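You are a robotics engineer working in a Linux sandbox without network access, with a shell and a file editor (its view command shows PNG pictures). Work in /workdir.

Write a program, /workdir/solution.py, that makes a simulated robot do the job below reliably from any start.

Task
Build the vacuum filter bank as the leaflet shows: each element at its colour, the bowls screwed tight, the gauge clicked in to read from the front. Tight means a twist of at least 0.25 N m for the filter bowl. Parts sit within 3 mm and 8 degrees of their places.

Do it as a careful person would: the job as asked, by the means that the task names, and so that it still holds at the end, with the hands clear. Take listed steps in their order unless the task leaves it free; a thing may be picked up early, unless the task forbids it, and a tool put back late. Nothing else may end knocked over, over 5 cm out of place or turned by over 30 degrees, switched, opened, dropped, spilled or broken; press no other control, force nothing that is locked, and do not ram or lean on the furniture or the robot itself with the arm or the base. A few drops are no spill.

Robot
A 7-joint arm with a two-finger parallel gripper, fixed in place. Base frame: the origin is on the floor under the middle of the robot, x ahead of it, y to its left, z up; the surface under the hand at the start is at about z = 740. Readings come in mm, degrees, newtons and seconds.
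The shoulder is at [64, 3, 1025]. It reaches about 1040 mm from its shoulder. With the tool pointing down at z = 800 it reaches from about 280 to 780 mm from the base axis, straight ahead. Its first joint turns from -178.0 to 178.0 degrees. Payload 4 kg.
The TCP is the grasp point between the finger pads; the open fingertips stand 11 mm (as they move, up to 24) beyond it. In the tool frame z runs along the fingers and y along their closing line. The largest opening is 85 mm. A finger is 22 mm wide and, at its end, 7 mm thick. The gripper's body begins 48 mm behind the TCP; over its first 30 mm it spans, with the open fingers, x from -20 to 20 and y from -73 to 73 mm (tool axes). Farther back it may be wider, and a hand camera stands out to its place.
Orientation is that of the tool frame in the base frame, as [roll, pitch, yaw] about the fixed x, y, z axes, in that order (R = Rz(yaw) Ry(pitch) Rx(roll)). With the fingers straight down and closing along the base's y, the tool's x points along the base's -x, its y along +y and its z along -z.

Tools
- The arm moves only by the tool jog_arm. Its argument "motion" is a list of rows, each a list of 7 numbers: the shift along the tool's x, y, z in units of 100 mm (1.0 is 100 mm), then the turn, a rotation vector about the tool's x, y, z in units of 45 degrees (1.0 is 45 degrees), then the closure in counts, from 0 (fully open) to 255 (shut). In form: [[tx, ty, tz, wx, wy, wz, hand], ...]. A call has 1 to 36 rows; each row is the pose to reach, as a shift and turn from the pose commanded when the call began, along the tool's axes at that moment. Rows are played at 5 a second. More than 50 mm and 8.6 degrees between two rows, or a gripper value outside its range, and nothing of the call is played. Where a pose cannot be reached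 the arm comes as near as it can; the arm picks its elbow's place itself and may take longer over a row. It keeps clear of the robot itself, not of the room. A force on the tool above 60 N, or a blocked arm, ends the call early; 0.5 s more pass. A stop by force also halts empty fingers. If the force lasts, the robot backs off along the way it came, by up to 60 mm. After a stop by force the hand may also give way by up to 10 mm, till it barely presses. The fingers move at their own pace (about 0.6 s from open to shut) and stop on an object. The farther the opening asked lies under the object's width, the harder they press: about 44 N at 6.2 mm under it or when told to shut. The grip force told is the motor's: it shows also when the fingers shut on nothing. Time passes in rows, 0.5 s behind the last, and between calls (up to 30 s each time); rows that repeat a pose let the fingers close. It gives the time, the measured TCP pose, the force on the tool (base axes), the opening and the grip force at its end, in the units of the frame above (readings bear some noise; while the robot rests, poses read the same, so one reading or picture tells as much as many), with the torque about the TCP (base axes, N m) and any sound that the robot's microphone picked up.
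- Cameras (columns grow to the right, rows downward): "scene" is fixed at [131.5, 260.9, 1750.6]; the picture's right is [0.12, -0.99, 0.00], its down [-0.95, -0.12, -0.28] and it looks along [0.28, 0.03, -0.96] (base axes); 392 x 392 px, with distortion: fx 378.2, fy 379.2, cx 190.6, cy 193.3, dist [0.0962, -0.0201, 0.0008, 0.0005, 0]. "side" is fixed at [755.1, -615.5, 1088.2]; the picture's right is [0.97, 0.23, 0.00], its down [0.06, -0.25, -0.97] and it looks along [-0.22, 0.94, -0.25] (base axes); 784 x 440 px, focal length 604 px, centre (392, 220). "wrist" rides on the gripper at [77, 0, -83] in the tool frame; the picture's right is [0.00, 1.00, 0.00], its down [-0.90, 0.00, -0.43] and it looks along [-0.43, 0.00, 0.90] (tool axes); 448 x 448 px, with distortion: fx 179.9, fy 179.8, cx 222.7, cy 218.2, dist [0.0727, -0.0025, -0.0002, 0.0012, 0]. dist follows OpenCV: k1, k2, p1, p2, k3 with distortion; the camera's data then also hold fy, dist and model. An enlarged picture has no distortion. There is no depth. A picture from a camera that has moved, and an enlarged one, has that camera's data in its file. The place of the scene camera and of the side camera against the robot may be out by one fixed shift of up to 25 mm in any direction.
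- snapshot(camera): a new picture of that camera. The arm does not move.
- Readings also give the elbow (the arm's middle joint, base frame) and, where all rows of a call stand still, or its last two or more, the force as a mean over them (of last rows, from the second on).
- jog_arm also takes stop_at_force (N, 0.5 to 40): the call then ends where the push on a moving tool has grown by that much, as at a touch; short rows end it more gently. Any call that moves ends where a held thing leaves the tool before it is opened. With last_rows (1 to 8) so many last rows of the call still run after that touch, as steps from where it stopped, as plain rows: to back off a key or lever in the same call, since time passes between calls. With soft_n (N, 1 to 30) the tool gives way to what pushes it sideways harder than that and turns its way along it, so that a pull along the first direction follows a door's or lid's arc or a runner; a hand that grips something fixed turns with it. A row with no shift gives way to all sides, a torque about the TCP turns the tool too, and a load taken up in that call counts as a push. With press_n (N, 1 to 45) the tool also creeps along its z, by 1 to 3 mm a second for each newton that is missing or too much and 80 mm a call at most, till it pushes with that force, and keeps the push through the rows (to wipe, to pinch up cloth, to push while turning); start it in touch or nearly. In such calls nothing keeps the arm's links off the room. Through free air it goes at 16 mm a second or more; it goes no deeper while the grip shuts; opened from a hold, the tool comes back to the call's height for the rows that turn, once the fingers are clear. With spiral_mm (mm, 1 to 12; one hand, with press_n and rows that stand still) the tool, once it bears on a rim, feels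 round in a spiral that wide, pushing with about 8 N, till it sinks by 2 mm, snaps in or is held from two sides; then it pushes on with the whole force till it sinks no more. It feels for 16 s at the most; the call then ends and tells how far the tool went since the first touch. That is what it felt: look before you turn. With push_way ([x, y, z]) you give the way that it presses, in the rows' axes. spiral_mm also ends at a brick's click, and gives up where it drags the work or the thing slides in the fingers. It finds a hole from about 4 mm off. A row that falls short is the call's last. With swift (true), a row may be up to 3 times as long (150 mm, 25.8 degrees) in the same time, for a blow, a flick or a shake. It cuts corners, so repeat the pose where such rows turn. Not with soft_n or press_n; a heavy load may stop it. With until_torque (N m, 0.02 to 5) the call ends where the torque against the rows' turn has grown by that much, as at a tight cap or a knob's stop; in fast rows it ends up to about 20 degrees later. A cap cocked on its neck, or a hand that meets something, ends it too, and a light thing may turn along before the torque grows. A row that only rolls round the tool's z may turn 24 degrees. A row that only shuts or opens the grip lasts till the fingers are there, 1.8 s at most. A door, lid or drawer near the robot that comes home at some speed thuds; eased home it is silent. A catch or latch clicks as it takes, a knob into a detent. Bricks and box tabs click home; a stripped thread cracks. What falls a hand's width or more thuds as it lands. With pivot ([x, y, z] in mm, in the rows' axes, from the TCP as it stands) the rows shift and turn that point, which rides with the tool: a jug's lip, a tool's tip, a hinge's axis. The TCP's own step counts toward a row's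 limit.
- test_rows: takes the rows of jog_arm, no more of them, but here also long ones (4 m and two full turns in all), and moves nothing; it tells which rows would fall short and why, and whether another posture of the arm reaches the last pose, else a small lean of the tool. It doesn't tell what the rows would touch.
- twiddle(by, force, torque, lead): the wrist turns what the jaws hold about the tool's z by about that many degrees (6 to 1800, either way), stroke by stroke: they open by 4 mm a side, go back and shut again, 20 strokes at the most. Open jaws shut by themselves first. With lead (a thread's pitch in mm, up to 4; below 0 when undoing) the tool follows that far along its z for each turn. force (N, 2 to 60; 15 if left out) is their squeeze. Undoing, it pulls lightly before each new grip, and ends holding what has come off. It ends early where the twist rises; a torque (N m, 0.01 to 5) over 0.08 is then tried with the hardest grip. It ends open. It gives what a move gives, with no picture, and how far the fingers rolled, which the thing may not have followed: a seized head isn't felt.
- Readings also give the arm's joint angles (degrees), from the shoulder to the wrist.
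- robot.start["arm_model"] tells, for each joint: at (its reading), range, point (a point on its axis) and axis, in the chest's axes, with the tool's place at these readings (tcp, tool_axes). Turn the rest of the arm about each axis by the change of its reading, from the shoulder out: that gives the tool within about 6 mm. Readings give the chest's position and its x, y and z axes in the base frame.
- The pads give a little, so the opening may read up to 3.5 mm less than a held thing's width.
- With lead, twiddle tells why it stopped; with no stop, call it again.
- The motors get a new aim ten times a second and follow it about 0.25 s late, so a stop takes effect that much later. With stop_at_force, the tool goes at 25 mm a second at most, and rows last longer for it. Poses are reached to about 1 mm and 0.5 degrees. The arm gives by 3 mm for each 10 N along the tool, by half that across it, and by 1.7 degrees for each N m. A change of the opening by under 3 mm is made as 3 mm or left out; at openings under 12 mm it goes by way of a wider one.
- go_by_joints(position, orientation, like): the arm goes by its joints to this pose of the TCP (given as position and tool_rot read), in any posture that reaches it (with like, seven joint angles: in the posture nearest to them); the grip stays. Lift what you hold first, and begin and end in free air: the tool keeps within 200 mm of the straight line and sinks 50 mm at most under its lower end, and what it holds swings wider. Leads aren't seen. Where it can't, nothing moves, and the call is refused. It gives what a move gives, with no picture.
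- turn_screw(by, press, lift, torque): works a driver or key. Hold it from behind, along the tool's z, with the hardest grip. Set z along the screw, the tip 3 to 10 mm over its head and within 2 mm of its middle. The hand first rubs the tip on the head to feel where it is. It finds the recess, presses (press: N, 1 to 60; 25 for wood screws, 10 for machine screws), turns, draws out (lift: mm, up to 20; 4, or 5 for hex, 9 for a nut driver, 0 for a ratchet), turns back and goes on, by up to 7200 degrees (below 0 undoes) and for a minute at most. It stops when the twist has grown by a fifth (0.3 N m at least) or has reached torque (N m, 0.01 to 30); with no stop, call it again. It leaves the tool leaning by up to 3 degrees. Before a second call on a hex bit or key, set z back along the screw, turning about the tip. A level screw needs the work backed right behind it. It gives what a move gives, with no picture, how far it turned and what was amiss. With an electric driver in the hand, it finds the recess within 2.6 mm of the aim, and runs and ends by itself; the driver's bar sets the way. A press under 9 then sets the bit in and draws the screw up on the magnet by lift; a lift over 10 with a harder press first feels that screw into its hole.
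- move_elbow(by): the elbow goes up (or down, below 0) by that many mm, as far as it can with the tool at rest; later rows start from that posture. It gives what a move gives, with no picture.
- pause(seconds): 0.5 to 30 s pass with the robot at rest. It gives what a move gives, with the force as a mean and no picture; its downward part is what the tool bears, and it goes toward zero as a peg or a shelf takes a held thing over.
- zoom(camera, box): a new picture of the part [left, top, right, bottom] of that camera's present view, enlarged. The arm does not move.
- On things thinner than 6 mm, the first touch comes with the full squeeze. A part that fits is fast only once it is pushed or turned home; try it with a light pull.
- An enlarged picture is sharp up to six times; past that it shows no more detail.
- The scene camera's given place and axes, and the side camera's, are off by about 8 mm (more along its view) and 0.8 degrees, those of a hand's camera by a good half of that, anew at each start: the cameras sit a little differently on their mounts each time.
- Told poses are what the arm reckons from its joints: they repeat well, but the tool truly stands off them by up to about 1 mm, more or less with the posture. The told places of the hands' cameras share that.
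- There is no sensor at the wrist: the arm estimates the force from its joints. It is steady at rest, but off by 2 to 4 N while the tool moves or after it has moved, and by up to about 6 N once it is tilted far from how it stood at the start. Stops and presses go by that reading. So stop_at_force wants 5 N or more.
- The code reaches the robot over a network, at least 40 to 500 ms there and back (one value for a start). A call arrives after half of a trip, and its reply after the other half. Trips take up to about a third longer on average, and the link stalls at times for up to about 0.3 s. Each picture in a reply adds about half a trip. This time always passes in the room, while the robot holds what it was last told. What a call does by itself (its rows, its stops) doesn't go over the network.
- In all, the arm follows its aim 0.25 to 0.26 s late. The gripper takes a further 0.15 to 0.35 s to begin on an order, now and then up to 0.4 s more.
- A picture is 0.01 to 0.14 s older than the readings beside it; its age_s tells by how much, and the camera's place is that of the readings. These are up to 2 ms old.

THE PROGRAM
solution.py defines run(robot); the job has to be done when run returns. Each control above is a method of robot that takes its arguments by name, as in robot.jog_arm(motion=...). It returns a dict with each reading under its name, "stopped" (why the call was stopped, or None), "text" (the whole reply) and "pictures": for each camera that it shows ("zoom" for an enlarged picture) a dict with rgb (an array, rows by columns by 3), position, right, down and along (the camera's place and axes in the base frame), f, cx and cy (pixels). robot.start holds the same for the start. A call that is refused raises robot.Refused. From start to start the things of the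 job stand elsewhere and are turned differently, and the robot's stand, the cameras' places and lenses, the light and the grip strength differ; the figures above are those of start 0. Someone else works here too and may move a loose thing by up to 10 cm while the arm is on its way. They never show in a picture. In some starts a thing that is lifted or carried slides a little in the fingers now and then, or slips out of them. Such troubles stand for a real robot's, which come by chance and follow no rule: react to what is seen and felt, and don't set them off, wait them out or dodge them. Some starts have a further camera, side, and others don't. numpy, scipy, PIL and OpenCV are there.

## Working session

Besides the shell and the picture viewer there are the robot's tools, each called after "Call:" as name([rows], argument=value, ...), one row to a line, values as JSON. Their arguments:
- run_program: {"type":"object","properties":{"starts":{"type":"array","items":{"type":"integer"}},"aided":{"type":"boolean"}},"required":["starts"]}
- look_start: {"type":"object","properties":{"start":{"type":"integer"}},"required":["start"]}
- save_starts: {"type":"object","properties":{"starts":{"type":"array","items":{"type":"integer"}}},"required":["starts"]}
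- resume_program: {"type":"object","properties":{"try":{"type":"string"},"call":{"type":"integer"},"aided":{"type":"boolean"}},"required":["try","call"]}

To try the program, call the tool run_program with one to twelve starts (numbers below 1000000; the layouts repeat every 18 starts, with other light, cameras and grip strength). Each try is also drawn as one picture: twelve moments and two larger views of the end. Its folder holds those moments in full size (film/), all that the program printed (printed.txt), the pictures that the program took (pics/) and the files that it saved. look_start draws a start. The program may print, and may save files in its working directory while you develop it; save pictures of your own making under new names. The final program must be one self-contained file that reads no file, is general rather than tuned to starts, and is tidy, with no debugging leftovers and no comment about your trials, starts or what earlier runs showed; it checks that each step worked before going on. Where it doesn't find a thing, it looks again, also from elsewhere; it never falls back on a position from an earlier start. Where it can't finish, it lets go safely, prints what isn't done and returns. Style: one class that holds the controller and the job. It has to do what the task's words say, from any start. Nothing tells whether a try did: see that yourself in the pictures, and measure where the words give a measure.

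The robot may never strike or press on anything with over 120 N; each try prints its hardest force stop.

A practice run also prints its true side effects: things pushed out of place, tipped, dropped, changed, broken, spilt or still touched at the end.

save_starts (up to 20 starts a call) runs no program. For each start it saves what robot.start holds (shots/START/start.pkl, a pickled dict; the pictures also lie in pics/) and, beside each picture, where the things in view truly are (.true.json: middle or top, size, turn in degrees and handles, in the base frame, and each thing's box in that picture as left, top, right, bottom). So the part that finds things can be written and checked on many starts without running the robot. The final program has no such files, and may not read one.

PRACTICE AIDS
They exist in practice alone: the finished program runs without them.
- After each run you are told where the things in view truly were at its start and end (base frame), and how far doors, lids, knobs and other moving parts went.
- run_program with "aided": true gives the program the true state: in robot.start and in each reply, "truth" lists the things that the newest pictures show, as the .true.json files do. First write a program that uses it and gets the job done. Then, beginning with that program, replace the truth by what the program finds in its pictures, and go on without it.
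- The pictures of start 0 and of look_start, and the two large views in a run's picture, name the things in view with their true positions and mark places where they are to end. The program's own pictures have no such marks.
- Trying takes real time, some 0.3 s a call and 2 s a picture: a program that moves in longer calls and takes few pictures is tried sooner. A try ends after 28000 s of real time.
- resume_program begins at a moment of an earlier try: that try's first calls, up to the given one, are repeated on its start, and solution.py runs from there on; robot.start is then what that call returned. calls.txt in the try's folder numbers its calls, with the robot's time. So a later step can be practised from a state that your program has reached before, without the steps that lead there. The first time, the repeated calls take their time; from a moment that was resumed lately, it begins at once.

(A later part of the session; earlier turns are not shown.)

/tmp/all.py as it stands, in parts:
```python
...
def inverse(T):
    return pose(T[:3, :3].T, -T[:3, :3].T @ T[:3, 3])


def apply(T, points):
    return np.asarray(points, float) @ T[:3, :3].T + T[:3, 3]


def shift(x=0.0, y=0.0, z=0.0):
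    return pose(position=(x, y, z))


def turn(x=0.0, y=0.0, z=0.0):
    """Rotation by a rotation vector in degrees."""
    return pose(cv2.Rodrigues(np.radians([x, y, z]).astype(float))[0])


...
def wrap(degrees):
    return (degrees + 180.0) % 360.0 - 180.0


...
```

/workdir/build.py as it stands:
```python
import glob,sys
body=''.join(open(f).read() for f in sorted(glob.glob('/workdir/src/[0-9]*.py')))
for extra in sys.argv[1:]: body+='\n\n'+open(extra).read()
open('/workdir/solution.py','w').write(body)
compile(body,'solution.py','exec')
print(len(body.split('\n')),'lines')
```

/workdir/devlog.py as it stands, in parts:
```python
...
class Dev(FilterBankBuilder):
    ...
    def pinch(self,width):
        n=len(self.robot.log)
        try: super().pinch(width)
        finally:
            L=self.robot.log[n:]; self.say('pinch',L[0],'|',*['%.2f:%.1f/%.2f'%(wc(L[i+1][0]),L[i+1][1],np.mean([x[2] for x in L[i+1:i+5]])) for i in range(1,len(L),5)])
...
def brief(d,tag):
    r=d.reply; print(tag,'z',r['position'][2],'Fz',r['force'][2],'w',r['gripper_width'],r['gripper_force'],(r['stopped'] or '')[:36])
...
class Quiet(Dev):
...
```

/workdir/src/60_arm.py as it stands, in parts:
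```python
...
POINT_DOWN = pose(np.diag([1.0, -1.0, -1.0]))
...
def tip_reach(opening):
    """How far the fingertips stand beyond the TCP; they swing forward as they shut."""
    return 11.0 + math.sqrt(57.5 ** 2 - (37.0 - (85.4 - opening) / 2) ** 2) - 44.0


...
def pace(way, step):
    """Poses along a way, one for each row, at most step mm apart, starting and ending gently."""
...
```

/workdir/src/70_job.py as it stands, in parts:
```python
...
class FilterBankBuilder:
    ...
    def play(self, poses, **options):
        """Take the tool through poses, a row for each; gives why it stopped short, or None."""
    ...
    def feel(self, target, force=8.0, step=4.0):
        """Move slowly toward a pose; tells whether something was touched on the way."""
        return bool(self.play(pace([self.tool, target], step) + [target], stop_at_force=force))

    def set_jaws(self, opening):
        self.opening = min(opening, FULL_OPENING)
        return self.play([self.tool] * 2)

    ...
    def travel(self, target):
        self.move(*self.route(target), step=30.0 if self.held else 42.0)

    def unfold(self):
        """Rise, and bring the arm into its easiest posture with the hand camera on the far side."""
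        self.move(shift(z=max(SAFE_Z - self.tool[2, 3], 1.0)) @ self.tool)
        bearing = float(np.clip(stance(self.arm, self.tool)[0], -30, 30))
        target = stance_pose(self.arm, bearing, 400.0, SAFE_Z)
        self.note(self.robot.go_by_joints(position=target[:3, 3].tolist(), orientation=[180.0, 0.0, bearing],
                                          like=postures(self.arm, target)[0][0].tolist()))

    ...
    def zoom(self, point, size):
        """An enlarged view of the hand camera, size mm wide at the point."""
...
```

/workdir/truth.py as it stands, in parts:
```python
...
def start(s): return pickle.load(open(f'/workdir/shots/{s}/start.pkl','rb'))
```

Call:
resume_program(try="017_start10", call=88)

```text
start 10: the program ran to its end; ended at 449 s after 129 calls; force stops 0; side effects: none; picture: runs/025_start10/film.png
truly, at the start (base frame, mm): filter manifold middle [447.0, -92.0, 770.0], turned -95.0 degrees; seal ring middle [382.0, 305.0, 760.0], turned 90.0 degrees; core tube middle [330.0, 304.0, 773.0], turned 171.0 degrees; white filter element middle [512.0, 167.0, 769.0], turned 44.0 degrees; seal ring middle [382.0, 220.0, 760.0], turned 90.0 degrees; core tube middle [456.0, 220.0, 773.0], turned 90.0 degrees; yellow filter element middle [531.0, 340.0, 769.0], turned 50.0 degrees; seal ring middle [382.0, 135.0, 760.0], turned 90.0 degrees; core tube middle [630.0, 66.0, 765.0], turned 76.0 degrees; green filter element middle [528.0, 220.0, 769.0], turned 90.0 degrees; filter bowl middle [503.0, -315.0, 782.0], turned 90.0 degrees; filter bowl middle [503.0, -400.0, 782.0], turned 90.0 degrees; filter bowl middle [503.0, -485.0, 782.0], turned 90.0 degrees; vacuum gauge middle [398.0, -400.0, 768.0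], turned -90.0 degrees; parts board middle [448.0, 220.0, 750.0], turned -90.0 degrees; leaflet middle [783.0, -86.0, 873.0], turned -87.0 degrees
truly, at the end (base frame, mm): filter manifold middle [447.0, -92.0, 770.0], turned -95.0 degrees; seal ring middle [382.0, 305.0, 760.0], turned 90.0 degrees; core tube middle [330.0, 304.0, 773.0], turned 171.0 degrees; white filter element middle [512.0, 167.0, 769.0], turned 44.0 degrees; seal ring middle [457.0, 9.0, 772.0], turned -38.0 degrees; core tube middle [456.0, 220.0, 773.0], turned 90.0 degrees; yellow filter element middle [531.0, 340.0, 769.0], turned 50.0 degrees; seal ring middle [397.0, 107.0, 758.0], turned 70.0 degrees; core tube middle [630.0, 66.0, 765.0], turned 76.0 degrees; green filter element middle [528.0, 220.0, 769.0], turned 90.0 degrees; filter bowl middle [503.0, -315.0, 782.0], turned 90.0 degrees; filter bowl middle [503.0, -400.0, 782.0], turned 90.0 degrees; filter bowl middle [503.0, -485.0, 782.0], turned 90.0 degrees; vacuum gauge middle [398.0, -400.0, 768.0], turned -90.0 degrees; parts board middle [448.0, 220.0, 750.0], turned -90.0 degrees; leaflet middle [783.0, -86.0, 873.0], turned -87.0 degrees
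52.0 True 0.3s
[  258 #1] confirm 0.77 [-0.0, -0.0, 0.7] [-0.0, 0.0, -0.0]
[  382 #1] pinch (105.55, 51.3, 1.9) | 51.10:50.9/0.10 50.99:50.9/0.00 50.86:50.9/0.10 50.74:50.9/0.05 50.62:50.9/0.10 50.51:50.9/0.12 50.40:50.9/2.32 50.60:50.9/0.27 50.51:50.9/0.08 50.39:50.9/0.05 50.27:50.9/2.30 50.47:50.9/0.42 50.40:50.9/0.05 50.28:50.9/2.25 50.48:50.9/0.30 50.39:50.9/0.10 50.28:50.9/2.35 50.48:50.9/0.47
[  394 #2] hold 0.69 foot moved [0.1, 0.03, 0.53] y 0.03 swing [-0.0, 0.2, -0.0] w 50.9 0.3
[  394 #2] track 0.91 [-0.2, -0.2, -0.0] [-0.0, 0.0, 0.0] tool-view [-0.14, 0.23, -0.53]
[  396 #3] hold 0.74 foot moved [0.01, 0.01, 0.03] y 0.04 swing [0.0, 0.1, -0.0] w 50.9 0.5
[  396 #3] track 0.92 [-0.1, -0.3, -0.1] [-0.0, 0.0, 0.0] tool-view [0.09, 0.11, -0.34]
[  398 #3] pre off [0.2, -0.3, -17.6] rot [-0.2, -0.1, 0.1] F [-0.8, 1.2, -0.1] T [-0.16, -0.21, 0.08] w 50.9/0.7
[  400 #3] in False off [-0.3, -0.6, -6.6] rot [-0.2, -0.1, 0.1] F [0.9, -1.2, 0.1] T [0.3, 0.04, 0.1] w 50.9/0.1
[  406 #3] press0 off [-0.4, 0.3, -13.0] rot [0.1, 0.1, -0.0] F [0.6, 0.2, 1.1] T [0.06, 0.13, -0.1] w 44.1/0.1
[  409 #3]    ! [456.8, 9.4, 796.8] F [0.3, -0.8, 3.3] w 44.1 stopped in row 10: the force on the tool changed by as much as was asked; the commanded pose now lies on the row's line, as far along as the tool got
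[  409 #3] press True off [-0.3, -0.0, 0.5] rot [0.1, 0.1, -0.0] F [0.3, -0.8, 3.3] T [0.24, -0.08, 0.03] w 44.1/0.0
[  411 #4] after [0.5, 0.6, -0.5] [-0.1, 0.1, -0.0] 0.94
[  411 #4] grip seal ring at [382. 135. 757.] stance [23, 349, 772, 0, 0, -24] lean 0 w 52.0 True 0.1s
[  416 #5] confirm 0.72 [-0.0, 0.1, 0.7] [0.0, 0.0, 0.0]
[  435 #5] pinch (105.55, 52.1, 6.4) | 51.90:52.4/0.05 51.78:52.1/1.00
[  448 #5]    ! [447.5, -68.0, 838.2] F [0.7, 0.5, 1.2] w 51.3 heard: thud
Traceback (most recent call last):
  File "solution.py", line 1472, in run
    d.pick(part,seat); tool=d.line_up(seat)
                            ~~~~~~~~~^^^^^^
  File "solution.py", line 1356, in line_up
    self.check_hold(view)
    ~~~~~~~~~~~~~~~^^^^^^
  File "solution.py", line 1415, in check_hold
    self.shots[-1]['tag']='hold'; T=self.held.in_hand; s=super().check_hold(view); N=self.held.in_hand; self.shots[-1]['hold']=(self.held.kind.name,N)
                                                         ~~~~~~~~~~~~~~~~~~^^^^^^
  File "solution.py", line 1259, in check_hold
    raise RuntimeError(f"the {kind.name} is not seen in the hand")
RuntimeError: the seal ring is not seen in the hand
```

```bash
cd /workdir; cat runs/025_start10/printed.txt | cut -c1-220 | head -75
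```

```text
[  254 #0] jaws -0.81
[  254 #0] grip seal ring at [382. 220. 757.] stance [34, 390, 773, 0, 0, -25] lean 0 w 52.0 True 0.3s
[  258 #1] confirm 0.77 [-0.0, -0.0, 0.7] [-0.0, 0.0, -0.0]
[  382 #1] pinch (105.55, 51.3, 1.9) | 51.10:50.9/0.10 50.99:50.9/0.00 50.86:50.9/0.10 50.74:50.9/0.05 50.62:50.9/0.10 50.51:50.9/0.12 50.40:50.9/2.32 50.60:50.9/0.27 50.51:50.9/0.08 50.39:50.9/0.05 50.27:50.9/2.30 50.47
[  394 #2] hold 0.69 foot moved [0.1, 0.03, 0.53] y 0.03 swing [-0.0, 0.2, -0.0] w 50.9 0.3
[  394 #2] track 0.91 [-0.2, -0.2, -0.0] [-0.0, 0.0, 0.0] tool-view [-0.14, 0.23, -0.53]
[  396 #3] hold 0.74 foot moved [0.01, 0.01, 0.03] y 0.04 swing [0.0, 0.1, -0.0] w 50.9 0.5
[  396 #3] track 0.92 [-0.1, -0.3, -0.1] [-0.0, 0.0, 0.0] tool-view [0.09, 0.11, -0.34]
[  398 #3] pre off [0.2, -0.3, -17.6] rot [-0.2, -0.1, 0.1] F [-0.8, 1.2, -0.1] T [-0.16, -0.21, 0.08] w 50.9/0.7
[  400 #3] in False off [-0.3, -0.6, -6.6] rot [-0.2, -0.1, 0.1] F [0.9, -1.2, 0.1] T [0.3, 0.04, 0.1] w 50.9/0.1
[  406 #3] press0 off [-0.4, 0.3, -13.0] rot [0.1, 0.1, -0.0] F [0.6, 0.2, 1.1] T [0.06, 0.13, -0.1] w 44.1/0.1
[  409 #3]    ! [456.8, 9.4, 796.8] F [0.3, -0.8, 3.3] w 44.1 stopped in row 10: the force on the tool changed by as much as was asked; the commanded pose now lies on the row's line, as far along as the tool got
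[  409 #3] press True off [-0.3, -0.0, 0.5] rot [0.1, 0.1, -0.0] F [0.3, -0.8, 3.3] T [0.24, -0.08, 0.03] w 44.1/0.0
[  411 #4] after [0.5, 0.6, -0.5] [-0.1, 0.1, -0.0] 0.94
[  411 #4] grip seal ring at [382. 135. 757.] stance [23, 349, 772, 0, 0, -24] lean 0 w 52.0 True 0.1s
[  416 #5] confirm 0.72 [-0.0, 0.1, 0.7] [0.0, 0.0, 0.0]
[  435 #5] pinch (105.55, 52.1, 6.4) | 51.90:52.4/0.05 51.78:52.1/1.00
[  448 #5]    ! [447.5, -68.0, 838.2] F [0.7, 0.5, 1.2] w 51.3 heard: thud
Traceback (most recent call last):
  File "solution.py", line 1472, in run
    d.pick(part,seat); tool=d.line_up(seat)
                            ~~~~~~~~~^^^^^^
  File "solution.py", line 1356, in line_up
    self.check_hold(view)
    ~~~~~~~~~~~~~~~^^^^^^
  File "solution.py", line 1415, in check_hold
    self.shots[-1]['tag']='hold'; T=self.held.in_hand; s=super().check_hold(view); N=self.held.in_hand; self.shots[-1]['hold']=(self.held.kind.name,N)
                                                         ~~~~~~~~~~~~~~~~~~^^^^^^
  File "solution.py", line 1259, in check_hold
    raise RuntimeError(f"the {kind.name} is not seen in the hand")
RuntimeError: the seal ring is not seen in the hand
```

```bash
cd /workdir
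cat > exp10.py <<'E'
def run(robot):
    d=Quiet(robot); tr=robot.start['truth']
    if isinstance(tr,dict): tr=tr['things']
    rings=sorted({tuple(t['centre']):t for t in tr if t['name']=='seal ring' and t['foot_top_z'][0]>756}.values(),key=lambda t:t['centre'][1])
    def go(*w,step=10):
        s=d.play(pace([d.tool,*w],step)+[w[-1]]*2)
        if s: print('  stop',s[-30:],d.tool[2,3].round(1)); go(w[-1],step=step)
    def where():
        r=robot.zoom(camera='wrist',box=[140,170,310,340]); t=r['truth']; t=t['things'] if isinstance(t,dict) else t
        t=min((t for t in t if t['name']=='seal ring'),key=lambda t:np.linalg.norm(np.array(t['centre'])-d.tool[:3,3]))
        return 'rel %s tilt %s z %s w %.1f/%.1f tipz %.1f Fz %.1f'%(apply(inverse(d.tool),t['centre']).round(1).tolist(),t['tilt'],t['foot_top_z'],d.width,d.reply['gripper_force'],d.tool[2,3]-tip_reach(d.width),d.reply['force'][2])
    d.unfold()
    V={382:[(21.8,6.5,1.0,0),(21.8,3,1.5,0),(20.3,5,1.0,0)],210:[(21.8,6.5,1.0,12),(22.8,6.5,1,0),(19,5,0.3,0)]}[int(rings[0]['centre'][0])]
    if rings[0]['centre'][1]<100: V=[(21.8,5,1.0,20),(21.8,7.3,1.5,0),(17.5,5,0,0)]
    for k,(t,(off,w,pre,tilt)) in enumerate(zip(rings,V)):
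        yaw=wrap(t['yaw']+90); yaw=yaw if abs(yaw)<90 else wrap(yaw+180)
        T=shift(*t['centre'][:2],761)@turn(z=yaw)@POINT_DOWN@shift(y=off)@turn(x=tilt)@shift(z=-tip_reach(10))
        d.opening=17; d.travel(shift(z=30)@T); go(shift(z=7)@T); d.feel(shift(z=-4)@T,6,1.5); print('ring',k,(off,w,pre,tilt),'touch',where())
        d.play([shift(z=-pre)@d.tool]*3); brief(d,'  pre')
        d.set_jaws(w); print('  shut',where())
        go(shift(z=12)@d.tool,step=3); print('  up',where())
        T=d.tool; go(shift(z=40)@T,shift(z=40,x=-60)@T,T,step=30); print('  swung',where())
        go(shift(z=-10)@T); d.set_jaws(17); go(shift(z=50)@T)
E
python3 build.py devlog.py exp10.py
```

```text
1485 lines
```

Call:
run_program(starts=[11,12,16], aided=true)

```text
start 11: the program ran to its end; ended at 84 s after 46 calls; force stops 0; side effects: none; picture: runs/026_start11/film.png
truly, at the start (base frame, mm): filter manifold middle [479.0, -3.0, 770.0], turned -89.0 degrees; seal ring middle [382.0, 405.0, 760.0], turned 90.0 degrees; core tube middle [290.0, 297.0, 765.0], turned -68.0 degrees; white filter element middle [533.0, 265.0, 769.0], turned -103.0 degrees; seal ring middle [382.0, 320.0, 760.0], turned 90.0 degrees; core tube middle [483.0, 351.0, 773.0], turned -33.0 degrees; yellow filter element middle [536.0, 374.0, 769.0], turned -161.0 degrees; seal ring middle [382.0, 235.0, 760.0], turned 90.0 degrees; core tube middle [483.0, 259.0, 773.0], turned -172.0 degrees; green filter element middle [528.0, 320.0, 769.0], turned 90.0 degrees; filter bowl middle [494.0, -214.0, 782.0], turned 91.0 degrees; filter bowl middle [495.0, -299.0, 782.0], turned 91.0 degrees; filter bowl middle [496.0, -384.0, 782.0], turned 91.0 degrees; vacuum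 gauge middle [390.0, -301.0, 768.0], turned -89.0 degrees; parts board middle [448.0, 320.0, 750.0], turned -90.0 degrees; leaflet middle [770.0, 37.0, 873.0], turned -93.0 degrees
truly, at the end (base frame, mm): filter manifold middle [479.0, -3.0, 770.0], turned -89.0 degrees; seal ring middle [382.0, 408.0, 760.0], turned 90.0 degrees; core tube middle [290.0, 297.0, 765.0], turned -68.0 degrees; white filter element middle [533.0, 266.0, 769.0], turned -103.0 degrees; seal ring middle [382.0, 323.0, 760.0], turned 90.0 degrees; core tube middle [483.0, 352.0, 773.0], turned -33.0 degrees; yellow filter element middle [536.0, 375.0, 769.0], turned -161.0 degrees; seal ring middle [382.0, 237.0, 760.0], turned 90.0 degrees; core tube middle [483.0, 260.0, 773.0], turned -172.0 degrees; green filter element middle [528.0, 321.0, 769.0], turned 90.0 degrees; filter bowl middle [494.0, -214.0, 782.0], turned 91.0 degrees; filter bowl middle [495.0, -299.0, 782.0], turned 91.0 degrees; filter bowl middle [496.0, -384.0, 782.0], turned 91.0 degrees; vacuum gauge middle [390.0, -301.0, 768.0], turned -89.0 degrees; parts board middle [448.0, 321.0, 750.0], turned -90.0 degrees
ring 0 (21.8, 6.5, 1.0, 0) touch rel [0.2, -21.6, 25.2] tilt 0 z [758.0, 763.0] w 16.8/0.0 tipz 760.6 Fz 1.7
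  pre z 785.0 Fz 3.6 w 16.8 0.0 
  shut rel [-0.2, -21.9, 25.9] tilt 0 z [758.0, 763.0] w 5.9/1.4 tipz 762.3 Fz 7.2
  up rel [0.1, -23.0, 36.4] tilt 0 z [758.0, 763.0] w 5.6/0.1 tipz 771.8 Fz -1.0
  swung rel [0.3, -23.3, 36.0] tilt 0 z [758.0, 763.0] w 5.6/0.1 tipz 771.4 Fz 1.3
ring 1 (21.8, 3, 1.5, 0) touch rel [0.4, -21.0, 25.2] tilt 0 z [758.0, 763.0] w 16.8/0.0 tipz 760.8 Fz 1.8
  pre z 785.1 Fz 5.8 w 16.8 0.0 
  shut rel [-1.5, -23.4, 26.9] tilt 0 z [758.0, 763.0] w 0.0/0.6 tipz 762.5 Fz 4.8
  stop d pose is now the measured one 787.1
  up rel [-1.5, -23.3, 38.6] tilt 0 z [758.0, 763.0] w 2.1/0.1 tipz 774.2 Fz -1.2
  swung rel [-1.3, -23.0, 38.3] tilt 0 z [758.0, 763.0] w 2.1/0.1 tipz 773.9 Fz 1.5
ring 2 (20.3, 5, 1.0, 0) touch rel [0.2, -20.0, 25.5] tilt 0 z [758.0, 763.0] w 16.8/0.2 tipz 761.0 Fz 1.7
  pre z 785.3 Fz 3.6 w 16.8 0.1 
  shut rel [-0.8, -22.4, 27.1] tilt 0 z [758.0, 763.0] w 0.3/2.6 tipz 762.7 Fz 5.4
  stop d pose is now the measured one 789.0
  up rel [-0.8, -21.8, 38.7] tilt 0 z [758.0, 763.0] w 3.8/0.0 tipz 774.1 Fz -0.1
  swung rel [-0.7, -22.4, 39.0] tilt 0 z [758.0, 763.0] w 3.8/0.2 tipz 774.4 Fz 1.6

start 12: the program ran to its end; ended at 73 s after 44 calls; force stops 0; side effects: none; picture: runs/026_start12/film.png
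truly, at the start (base frame, mm): filter manifold middle [421.0, 290.0, 770.0], turned -38.0 degrees; seal ring middle [90.0, 521.0, 760.0], turned 135.0 degrees; core tube middle [413.0, 706.0, 765.0], turned 149.0 degrees; white filter element middle [281.0, 516.0, 769.0], turned 69.0 degrees; seal ring middle [150.0, 461.0, 760.0], turned 135.0 degrees; core tube middle [224.0, 486.0, 773.0], turned 131.0 degrees; yellow filter element middle [158.0, 640.0, 769.0], turned 160.0 degrees; seal ring middle [210.0, 401.0, 760.0], turned 135.0 degrees; core tube middle [425.0, 496.0, 765.0], turned -120.0 degrees; green filter element middle [253.0, 564.0, 769.0], turned 135.0 degrees; filter bowl middle [614.0, 168.0, 782.0], turned 135.0 degrees; filter bowl middle [674.0, 108.0, 782.0], turned 135.0 degrees; filter bowl middle [734.0, 48.0, 782.0], turned 135.0 degrees; vacuum gauge middle [600.0, 34.0, 768.0], turned -45.0 degrees; parts board middle [197.0, 508.0, 750.0], turned -45.0 degrees
truly, at the end (base frame, mm): filter manifold middle [421.0, 290.0, 770.0], turned -38.0 degrees; seal ring middle [89.0, 522.0, 760.0], turned 135.0 degrees; core tube middle [413.0, 706.0, 765.0], turned 149.0 degrees; white filter element middle [282.0, 516.0, 769.0], turned 69.0 degrees; seal ring middle [149.0, 462.0, 760.0], turned 136.0 degrees; core tube middle [224.0, 486.0, 773.0], turned 131.0 degrees; yellow filter element middle [158.0, 640.0, 769.0], turned 160.0 degrees; seal ring middle [210.0, 401.0, 760.0], turned 135.0 degrees; core tube middle [425.0, 496.0, 765.0], turned -120.0 degrees; green filter element middle [253.0, 564.0, 769.0], turned 135.0 degrees; filter bowl middle [614.0, 168.0, 782.0], turned 135.0 degrees; filter bowl middle [674.0,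 108.0, 782.0], turned 135.0 degrees; filter bowl middle [734.0, 48.0, 782.0], turned 135.0 degrees; vacuum gauge middle [600.0, 34.0, 768.0], turned -45.0 degrees; parts board middle [197.0, 508.0, 750.0], turned -45.0 degrees
ring 0 (21.8, 6.5, 1.0, 12) touch rel [0.1, -21.6, 27.3] tilt 0 z [758.0, 763.0] w 16.3/0.2 tipz 757.8 Fz 2.4
  pre z 782.1 Fz 4.7 w 16.3 0.6 
  shut rel [-0.1, -21.2, 25.5] tilt 6 z [758.0, 768.0] w 8.1/30.0 tipz 758.8 Fz 6.7
  up rel [-0.2, -22.2, 25.6] tilt 5 z [766.0, 776.0] w 8.1/30.3 tipz 766.8 Fz 0.6
  swung rel [0.0, -21.5, 24.8] tilt 5 z [767.0, 777.0] w 8.1/30.2 tipz 767.2 Fz 0.4
ring 1 (22.8, 6.5, 1, 0) touch rel [-0.5, -22.7, 25.0] tilt 0 z [758.0, 763.0] w 17.2/0.0 tipz 760.6 Fz 1.4
  pre z 785.0 Fz 3.3 w 17.2 0.0 
  shut rel [-0.6, -22.5, 22.1] tilt 9 z [757.0, 771.0] w 6.4/0.5 tipz 761.6 Fz 5.0
  up rel [-1.0, -21.8, 35.8] tilt 0 z [758.0, 763.0] w 6.0/0.0 tipz 771.3 Fz -0.3
  swung rel [-1.0, -22.1, 35.7] tilt 0 z [758.0, 763.0] w 6.0/0.1 tipz 771.2 Fz -1.4
ring 2 (19, 5, 0.3, 0) touch rel [0.6, -19.3, 24.7] tilt 0 z [758.0, 763.0] w 17.2/0.0 tipz 760.4 Fz 0.7
  pre z 784.8 Fz 0.5 w 17.2 0.0 
  shut rel [-0.2, -20.7, 25.5] tilt 1 z [758.0, 764.0] w 4.4/0.1 tipz 762.2 Fz 4.2
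  up rel [-0.2, -20.8, 36.7] tilt 0 z [758.0, 763.0] w 4.4/0.1 tipz 772.4 Fz -0.6
  swung rel [0.4, -20.8, 36.1] tilt 0 z [758.0, 763.0] w 4.4/0.0 tipz 771.8 Fz -1.2

start 16: the program ran to its end; ended at 83 s after 44 calls; force stops 0; side effects: none; picture: runs/026_start16/film.png
truly, at the start (base frame, mm): filter manifold middle [473.0, -126.0, 770.0], turned -91.0 degrees; seal ring middle [382.0, 255.0, 760.0], turned 90.0 degrees; core tube middle [609.0, 325.0, 765.0], turned -179.0 degrees; white filter element middle [541.0, 96.0, 769.0], turned 99.0 degrees; seal ring middle [382.0, 170.0, 760.0], turned 90.0 degrees; core tube middle [496.0, 125.0, 773.0], turned 159.0 degrees; yellow filter element middle [528.0, 255.0, 769.0], turned 90.0 degrees; seal ring middle [382.0, 85.0, 760.0], turned 90.0 degrees; core tube middle [609.0, 31.0, 765.0], turned -72.0 degrees; green filter element middle [542.0, 151.0, 769.0], turned 157.0 degrees; filter bowl middle [504.0, -363.0, 782.0], turned 89.0 degrees; filter bowl middle [503.0, -448.0, 782.0], turned 89.0 degrees; filter bowl middle [501.0, -533.0, 782.0], turned 89.0 degrees; vacuum gauge middle [398.0, -446.0, 768.0], turned -91.0 degrees; parts board middle [448.0, -447.0, 751.0], turned -91.0 degrees
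truly, at the end (base frame, mm): filter manifold middle [473.0, -126.0, 770.0], turned -91.0 degrees; seal ring middle [382.0, 257.0, 760.0], turned 90.0 degrees; core tube middle [609.0, 325.0, 765.0], turned -179.0 degrees; white filter element middle [541.0, 96.0, 769.0], turned 99.0 degrees; seal ring middle [382.0, 171.0, 760.0], turned 90.0 degrees; core tube middle [496.0, 125.0, 773.0], turned 159.0 degrees; yellow filter element middle [528.0, 255.0, 769.0], turned 90.0 degrees; seal ring middle [382.0, 84.0, 760.0], turned 89.0 degrees; core tube middle [609.0, 31.0, 765.0], turned -72.0 degrees; green filter element middle [542.0, 151.0, 769.0], turned 157.0 degrees; filter bowl middle [504.0, -363.0, 782.0], turned 89.0 degrees; filter bowl middle [503.0, -448.0, 782.0], turned 89.0 degrees; filter bowl middle [501.0, -533.0, 782.0], turned 89.0 degrees; vacuum gauge middle [398.0, -446.0, 768.0], turned -91.0 degrees; parts board middle [448.0, 170.0, 750.0], turned -90.0 degrees
ring 0 (21.8, 5, 1.0, 20) touch rel [-0.5, -21.6, 29.9] tilt 0 z [758.0, 763.0] w 16.8/0.2 tipz 756.3 Fz -0.3
  pre z 780.2 Fz 0.7 w 16.8 0.1 
  shut rel [-0.3, -21.1, 27.7] tilt 3 z [759.0, 767.0] w 8.8/29.8 tipz 757.2 Fz 6.1
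  up rel [0.1, -20.7, 28.2] tilt 2 z [768.0, 776.0] w 8.8/29.3 tipz 766.9 Fz 0.0
  swung rel [-0.0, -20.8, 28.3] tilt 3 z [768.0, 776.0] w 8.8/28.6 tipz 767.0 Fz -0.3
ring 1 (21.8, 7.3, 1.5, 0) touch rel [0.0, -22.2, 24.8] tilt 0 z [758.0, 763.0] w 16.3/0.2 tipz 760.5 Fz 1.0
  pre z 784.8 Fz 3.0 w 16.3 0.2 
  shut rel [-0.5, -21.7, 23.0] tilt 5 z [757.0, 768.0] w 7.7/0.7 tipz 760.5 Fz 4.5
  up rel [0.0, -21.4, 35.3] tilt 0 z [758.0, 763.0] w 7.2/0.1 tipz 770.8 Fz -1.9
  swung rel [0.1, -22.2, 35.7] tilt 0 z [758.0, 763.0] w 7.2/0.1 tipz 771.2 Fz 1.4
ring 2 (17.5, 5, 0, 0) touch rel [-0.7, -18.1, 25.2] tilt 0 z [758.0, 763.0] w 16.3/0.8 tipz 760.8 Fz 1.5
  pre z 785.2 Fz 0.6 w 16.3 0.1 
  shut rel [-0.3, -20.3, 25.8] tilt 0 z [758.0, 763.0] w 5.1/1.0 tipz 762.4 Fz 4.3
  up rel [-0.0, -19.5, 37.0] tilt 0 z [758.0, 763.0] w 4.8/0.1 tipz 772.6 Fz -0.7
  swung rel [-0.4, -19.9, 37.1] tilt 0 z [758.0, 763.0] w 4.8/0.1 tipz 772.7 Fz -0.1
```

```bash
cd /workdir
cat > exp10.py <<'E'
def run(robot):
    d=Quiet(robot); tr=robot.start['truth']
    if isinstance(tr,dict): tr=tr['things']
    rings=sorted({tuple(t['centre']):t for t in tr if t['name']=='seal ring' and t['foot_top_z'][0]>756}.values(),key=lambda t:t['centre'][1])
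    def go(*w,step=10):
        s=d.play(pace([d.tool,*w],step)+[w[-1]]*2)
        if s: print('  stop',s[-30:],d.tool[2,3].round(1)); go(w[-1],step=step)
    def where():
        r=robot.zoom(camera='wrist',box=[140,170,310,340]); t=r['truth']; t=t['things'] if isinstance(t,dict) else t
        t=min((t for t in t if t['name']=='seal ring'),key=lambda t:np.linalg.norm(np.array(t['centre'])-d.tool[:3,3]))
        return 'rel %s tilt %s z %s w %.1f/%.1f'%(apply(inverse(d.tool),t['centre']).round(1).tolist(),t['tilt'],t['foot_top_z'],d.width,d.reply['gripper_force'])
    d.unfold()
    key=tuple(int(x) for x in rings[0]['centre'][:2])
    # tilt, depth, radial error, spin, squeeze
    V={(382,235):[(25,3,0,0,0),(25,2,0,11,0),(25,4,0,5,0)],(210,401):[(30,3,0,0,0),(25,3,1.2,11,0),(25,3,-1.2,5,0)],(382,85):[(35,3,0,11,0),(20,3,0,11,0),(25,3,0,0,5.5)],(382,135):[(30,4,0,11,0),(30,2,0,5,0),(20,2,-1,0,0)]}[key]
    for k,(t,(tilt,depth,err,spin,w)) in enumerate(zip(rings,V)):
        yaw=wrap(t['yaw']+90); yaw=yaw if abs(yaw)<90 else wrap(yaw+180)
        T=shift(*t['centre'][:2],760.5)@turn(z=yaw+spin)@POINT_DOWN@shift(y=23.3+err)@turn(x=tilt)@shift(y=-1.3,z=depth-tip_reach(10))
        d.opening=16; d.travel(T@shift(z=-30)); go(T@shift(z=-12)); s=d.feel(T,6,1.5)
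        d.set_jaws(w); print((tilt,depth,err,spin,w),s,'shut off',(inverse(T)@d.tool)[:3,3].round(1).tolist(),'F',d.reply['force'],'w',d.width)
        go(shift(z=12)@d.tool,step=3)
        T=d.tool; go(shift(z=40)@T,shift(z=40,x=-60)@T,T,step=30); print('  swung',where())
        go(shift(z=-10)@T); d.set_jaws(17); go(shift(z=50)@T)
E
python3 build.py devlog.py exp10.py
```

```text
1485 lines
```

Call:
run_program(starts=[11,12,16,10], aided=true)

```text
start 11: the program ran to its end; ended at 74 s after 32 calls; force stops 0; side effects: none; picture: runs/027_start11/film.png
truly, at the start (base frame, mm): filter manifold middle [479.0, -3.0, 770.0], turned -89.0 degrees; seal ring middle [382.0, 405.0, 760.0], turned 90.0 degrees; core tube middle [290.0, 297.0, 765.0], turned -68.0 degrees; white filter element middle [533.0, 265.0, 769.0], turned -103.0 degrees; seal ring middle [382.0, 320.0, 760.0], turned 90.0 degrees; core tube middle [483.0, 351.0, 773.0], turned -33.0 degrees; yellow filter element middle [536.0, 374.0, 769.0], turned -161.0 degrees; seal ring middle [382.0, 235.0, 760.0], turned 90.0 degrees; core tube middle [483.0, 259.0, 773.0], turned -172.0 degrees; green filter element middle [528.0, 320.0, 769.0], turned 90.0 degrees; filter bowl middle [494.0, -214.0, 782.0], turned 91.0 degrees; filter bowl middle [495.0, -299.0, 782.0], turned 91.0 degrees; filter bowl middle [496.0, -384.0, 782.0], turned 91.0 degrees; vacuum gauge middle [390.0, -301.0, 768.0], turned -89.0 degrees; parts board middle [448.0, 320.0, 750.0], turned -90.0 degrees; leaflet middle [770.0, 37.0, 873.0], turned -93.0 degrees
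truly, at the end (base frame, mm): filter manifold middle [479.0, -3.0, 770.0], turned -89.0 degrees; seal ring middle [382.0, 406.0, 760.0], turned 90.0 degrees; core tube middle [290.0, 297.0, 765.0], turned -68.0 degrees; white filter element middle [533.0, 266.0, 769.0], turned -103.0 degrees; seal ring middle [382.0, 323.0, 760.0], turned 90.0 degrees; core tube middle [483.0, 352.0, 773.0], turned -33.0 degrees; yellow filter element middle [536.0, 375.0, 769.0], turned -161.0 degrees; seal ring middle [382.0, 235.0, 760.0], turned 89.0 degrees; core tube middle [483.0, 260.0, 773.0], turned -172.0 degrees; green filter element middle [528.0, 321.0, 769.0], turned 90.0 degrees; filter bowl middle [494.0, -214.0, 782.0], turned 91.0 degrees; filter bowl middle [495.0, -299.0, 782.0], turned 91.0 degrees; filter bowl middle [496.0, -384.0, 782.0], turned 91.0 degrees; vacuum gauge middle [390.0, -301.0, 768.0], turned -89.0 degrees; parts board middle [448.0, 321.0, 750.0], turned -90.0 degrees
(25, 3, 0, 0, 0) False shut off [0.4, -0.0, -0.1] F [-0.1, 3.0, 3.3] w 9.1
  swung rel [0.3, -20.4, 30.2] tilt 2 z [770.0, 776.0] w 9.1/44.7
(25, 2, 0, 11, 0) False shut off [1.3, -0.2, -3.4] F [-1.4, 1.6, 1.4] w 0.0
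  swung rel [-0.5, -16.5, 47.8] tilt 0 z [758.0, 763.0] w 0.0/35.6
(25, 4, 0, 5, 0) False shut off [-0.2, -1.5, -0.5] F [-1.4, 4.3, 3.3] w 9.1
  swung rel [0.1, -19.9, 30.5] tilt 1 z [769.0, 775.0] w 9.1/44.5

start 12: the program ran to its end; ended at 67 s after 32 calls; force stops 0; side effects: none; picture: runs/027_start12/film.png
truly, at the start (base frame, mm): filter manifold middle [421.0, 290.0, 770.0], turned -38.0 degrees; seal ring middle [90.0, 521.0, 760.0], turned 135.0 degrees; core tube middle [413.0, 706.0, 765.0], turned 149.0 degrees; white filter element middle [281.0, 516.0, 769.0], turned 69.0 degrees; seal ring middle [150.0, 461.0, 760.0], turned 135.0 degrees; core tube middle [224.0, 486.0, 773.0], turned 131.0 degrees; yellow filter element middle [158.0, 640.0, 769.0], turned 160.0 degrees; seal ring middle [210.0, 401.0, 760.0], turned 135.0 degrees; core tube middle [425.0, 496.0, 765.0], turned -120.0 degrees; green filter element middle [253.0, 564.0, 769.0], turned 135.0 degrees; filter bowl middle [614.0, 168.0, 782.0], turned 135.0 degrees; filter bowl middle [674.0, 108.0, 782.0], turned 135.0 degrees; filter bowl middle [734.0, 48.0, 782.0], turned 135.0 degrees; vacuum gauge middle [600.0, 34.0, 768.0], turned -45.0 degrees; parts board middle [197.0, 508.0, 750.0], turned -45.0 degrees
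truly, at the end (base frame, mm): filter manifold middle [421.0, 290.0, 770.0], turned -38.0 degrees; seal ring middle [95.0, 520.0, 761.0], turned 132.0 degrees; core tube middle [413.0, 706.0, 765.0], turned 149.0 degrees; white filter element middle [280.0, 517.0, 769.0], turned 68.0 degrees; seal ring middle [157.0, 474.0, 759.0], turned 109.0 degrees; core tube middle [223.0, 487.0, 773.0], turned 130.0 degrees; yellow filter element middle [157.0, 643.0, 769.0], turned 159.0 degrees; seal ring middle [207.0, 404.0, 760.0], turned 135.0 degrees; core tube middle [425.0, 496.0, 765.0], turned -120.0 degrees; green filter element middle [252.0, 566.0, 769.0], turned 135.0 degrees; filter bowl middle [614.0, 168.0, 782.0], turned 135.0 degrees; filter bowl middle [674.0, 108.0, 782.0], turned 135.0 degrees; filter bowl middle [734.0, 48.0, 782.0], turned 135.0 degrees; vacuum gauge middle [600.0, 34.0, 768.0], turned -45.0 degrees; parts board middle [196.0, 509.0, 750.0], turned -45.0 degrees
(30, 3, 0, 0, 0) False shut off [0.6, -1.2, -4.0] F [-1.7, -2.4, 1.3] w 0.0
  swung rel [-1.3, -14.9, 49.5] tilt 0 z [758.0, 763.0] w 0.0/36.0
(25, 3, 1.2, 11, 0) False shut off [-0.4, -1.5, -0.9] F [-3.6, -2.2, 2.3] w 7.6
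  swung rel [2.6, -20.7, 29.1] tilt 11 z [766.0, 784.0] w 7.1/45.1
(25, 3, -1.2, 5, 0) False shut off [1.2, -0.6, -4.0] F [-0.3, -5.2, 6.5] w 0.0
  swung rel [0.0, -17.4, 44.4] tilt 0 z [758.0, 763.0] w 0.0/36.1

start 16: the program ran to its end; ended at 74 s after 33 calls; force stops 0; side effects: none; picture: runs/027_start16/film.png
truly, at the start (base frame, mm): filter manifold middle [473.0, -126.0, 770.0], turned -91.0 degrees; seal ring middle [382.0, 255.0, 760.0], turned 90.0 degrees; core tube middle [609.0, 325.0, 765.0], turned -179.0 degrees; white filter element middle [541.0, 96.0, 769.0], turned 99.0 degrees; seal ring middle [382.0, 170.0, 760.0], turned 90.0 degrees; core tube middle [496.0, 125.0, 773.0], turned 159.0 degrees; yellow filter element middle [528.0, 255.0, 769.0], turned 90.0 degrees; seal ring middle [382.0, 85.0, 760.0], turned 90.0 degrees; core tube middle [609.0, 31.0, 765.0], turned -72.0 degrees; green filter element middle [542.0, 151.0, 769.0], turned 157.0 degrees; filter bowl middle [504.0, -363.0, 782.0], turned 89.0 degrees; filter bowl middle [503.0, -448.0, 782.0], turned 89.0 degrees; filter bowl middle [501.0, -533.0, 782.0], turned 89.0 degrees; vacuum gauge middle [398.0, -446.0, 768.0], turned -91.0 degrees; parts board middle [448.0, -447.0, 751.0], turned -91.0 degrees
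truly, at the end (base frame, mm): filter manifold middle [473.0, -126.0, 770.0], turned -91.0 degrees; seal ring middle [385.0, 258.0, 760.0], turned 91.0 degrees; core tube middle [609.0, 325.0, 765.0], turned -179.0 degrees; white filter element middle [542.0, 98.0, 769.0], turned 99.0 degrees; seal ring middle [397.0, 172.0, 759.0], turned 56.0 degrees; core tube middle [497.0, 127.0, 773.0], turned 158.0 degrees; yellow filter element middle [530.0, 257.0, 769.0], turned 89.0 degrees; seal ring middle [383.0, 89.0, 761.0], turned 90.0 degrees; core tube middle [609.0, 31.0, 765.0], turned -72.0 degrees; green filter element middle [543.0, 153.0, 769.0], turned 156.0 degrees; filter bowl middle [504.0, -363.0, 782.0], turned 89.0 degrees; filter bowl middle [503.0, -448.0, 782.0], turned 89.0 degrees; filter bowl middle [501.0, -533.0, 782.0], turned 89.0 degrees; vacuum gauge middle [398.0, -446.0, 768.0], turned -91.0 degrees; parts board middle [450.0, 172.0, 750.0], turned -90.0 degrees
(35, 3, 0, 11, 0) False shut off [0.5, -0.5, -3.0] F [0.0, -3.0, 6.9] w 0.0
  stop d pose is now the measured one 788.1
  swung rel [0.1, -13.3, 48.7] tilt 0 z [758.0, 763.0] w 0.0/33.1
(20, 3, 0, 11, 0) False shut off [-0.8, -1.5, -2.1] F [-2.7, 0.5, 6.4] w 7.2
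  swung rel [10.1, -21.0, 30.8] tilt 11 z [762.0, 781.0] w 5.1/39.6
(25, 3, 0, 0, 5.5) False shut off [0.5, -2.2, -1.1] F [-0.7, 1.2, 5.8] w 6.4
  swung rel [2.6, -17.5, 43.0] tilt 0 z [758.0, 763.0] w 6.1/0.1

start 10: the program ran to its end; ended at 72 s after 33 calls; force stops 0; side effects: none; picture: runs/027_start10/film.png
truly, at the start (base frame, mm): filter manifold middle [447.0, -92.0, 770.0], turned -95.0 degrees; seal ring middle [382.0, 305.0, 760.0], turned 90.0 degrees; core tube middle [330.0, 304.0, 773.0], turned 171.0 degrees; white filter element middle [512.0, 167.0, 769.0], turned 44.0 degrees; seal ring middle [382.0, 220.0, 760.0], turned 90.0 degrees; core tube middle [456.0, 220.0, 773.0], turned 90.0 degrees; yellow filter element middle [531.0, 340.0, 769.0], turned 50.0 degrees; seal ring middle [382.0, 135.0, 760.0], turned 90.0 degrees; core tube middle [630.0, 66.0, 765.0], turned 76.0 degrees; green filter element middle [528.0, 220.0, 769.0], turned 90.0 degrees; filter bowl middle [503.0, -315.0, 782.0], turned 90.0 degrees; filter bowl middle [503.0, -400.0, 782.0], turned 90.0 degrees; filter bowl middle [503.0, -485.0, 782.0], turned 90.0 degrees; vacuum gauge middle [398.0, -400.0, 768.0], turned -90.0 degrees; parts board middle [448.0, 220.0, 750.0], turned -90.0 degrees; leaflet middle [783.0, -86.0, 873.0], turned -87.0 degrees
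truly, at the end (base frame, mm): filter manifold middle [447.0, -92.0, 770.0], turned -95.0 degrees; seal ring middle [383.0, 309.0, 761.0], turned 90.0 degrees; core tube middle [330.0, 306.0, 773.0], turned 171.0 degrees; white filter element middle [512.0, 168.0, 769.0], turned 43.0 degrees; seal ring middle [382.0, 224.0, 760.0], turned 89.0 degrees; core tube middle [456.0, 221.0, 773.0], turned 90.0 degrees; yellow filter element middle [532.0, 341.0, 769.0], turned 50.0 degrees; seal ring middle [382.0, 137.0, 760.0], turned 89.0 degrees; core tube middle [630.0, 66.0, 765.0], turned 76.0 degrees; green filter element middle [528.0, 221.0, 769.0], turned 90.0 degrees; filter bowl middle [503.0, -315.0, 782.0], turned 90.0 degrees; filter bowl middle [503.0, -400.0, 782.0], turned 90.0 degrees; filter bowl middle [503.0, -485.0, 782.0], turned 90.0 degrees; vacuum gauge middle [398.0, -400.0, 768.0], turned -90.0 degrees; parts board middle [448.0, 221.0, 750.0], turned -90.0 degrees
(30, 4, 0, 11, 0) False shut off [0.5, -0.4, -0.1] F [-0.3, -0.3, -0.3] w 8.7
  swung rel [0.1, -18.8, 31.1] tilt 1 z [770.0, 776.0] w 8.7/29.7
(30, 2, 0, 5, 0) False shut off [0.4, -0.7, -2.3] F [-0.5, -2.1, 4.7] w 0.0
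  stop d pose is now the measured one 787.0
  swung rel [-0.0, -14.2, 49.0] tilt 0 z [758.0, 763.0] w 0.0/23.9
(20, 2, -1, 0, 0) False shut off [0.9, -1.2, -3.1] F [1.3, -1.3, 6.1] w 0.0
  swung rel [1.4, -18.9, 43.2] tilt 0 z [758.0, 763.0] w 0.0/24.5
```

```bash
cd /workdir; cat > exp10.py <<'E'
def run(robot):
    d=Quiet(robot); tr=robot.start['truth']
    if isinstance(tr,dict): tr=tr['things']
    rings=sorted({tuple(t['centre']):t for t in tr if t['name']=='seal ring' and t['foot_top_z'][0]>756}.values(),key=lambda t:t['centre'][1])
    def go(*w,step=10):
        s=d.play(pace([d.tool,*w],step)+[w[-1]]*2)
        if s: print('  stop',s[-30:],d.tool[2,3].round(1)); go(w[-1],step=step)
    def near():
        r=robot.zoom(camera='wrist',box=[140,170,310,340]); t=r['truth']; t=t['things'] if isinstance(t,dict) else t
        return min((t for t in t if t['name']=='seal ring'),key=lambda t:np.linalg.norm(np.array(t['centre'])-apply(d.tool,(0,-20,30))))
    def where():
        t=near()
        return 'rel %s tilt %s w %.1f/%.1f'%(apply(inverse(d.tool),t['centre']).round(1).tolist(),t['tilt'],d.width,d.reply['gripper_force'])
    d.unfold()
    key=tuple(int(x) for x in rings[0]['centre'][:2])
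    # tilt, depth, radial error, spin, squeeze
    V={(382,235):[(30,5,0,0,0),(30,6,0,11,0),(35,6,0,5,0)],(210,401):[(30,5,0,0,0),(35,5,0,11,0),(25,5,0,5,0)],(382,85):[(35,5,0,11,0),(30,5,1,11,0),(30,5,-1,0,0)],(382,135):[(20,5,0,11,0),(40,6,0,5,0),(25,6,0,0,0)]}[key]
    for k,(t,(tilt,depth,err,spin,w)) in enumerate(zip(rings,V)):
        yaw=wrap(t['yaw']+90); yaw=yaw if abs(yaw)<90 else wrap(yaw+180)
        G=turn(z=yaw+spin)@POINT_DOWN@shift(y=23.3+err)@turn(x=tilt)@shift(y=-1.3,z=depth-tip_reach(10))
        d.opening=16; d.travel(shift(*t['centre'][:2],760.5)@G@shift(z=-30)); t=near(); T=shift(*t['centre'][:2],760.5)@G
        go(T@shift(z=-12)); s=d.feel(T,6,1.5); o=(inverse(T)@d.tool)[:3,3].round(1).tolist()
        d.set_jaws(w); print((tilt,depth,err,spin,w),s,o,'shut off',(inverse(T)@d.tool)[:3,3].round(1).tolist(),'F',d.reply['force'],'w',d.width)
        go(shift(z=12)@d.tool,step=3)
        T=d.tool; go(shift(z=40)@T,shift(z=40,x=-60)@T,T,step=30); print('  swung',where())
        go(shift(z=-10)@T); d.set_jaws(17); go(shift(z=50)@T)
E
python3 build.py devlog.py exp10.py
```

```text
1488 lines
```

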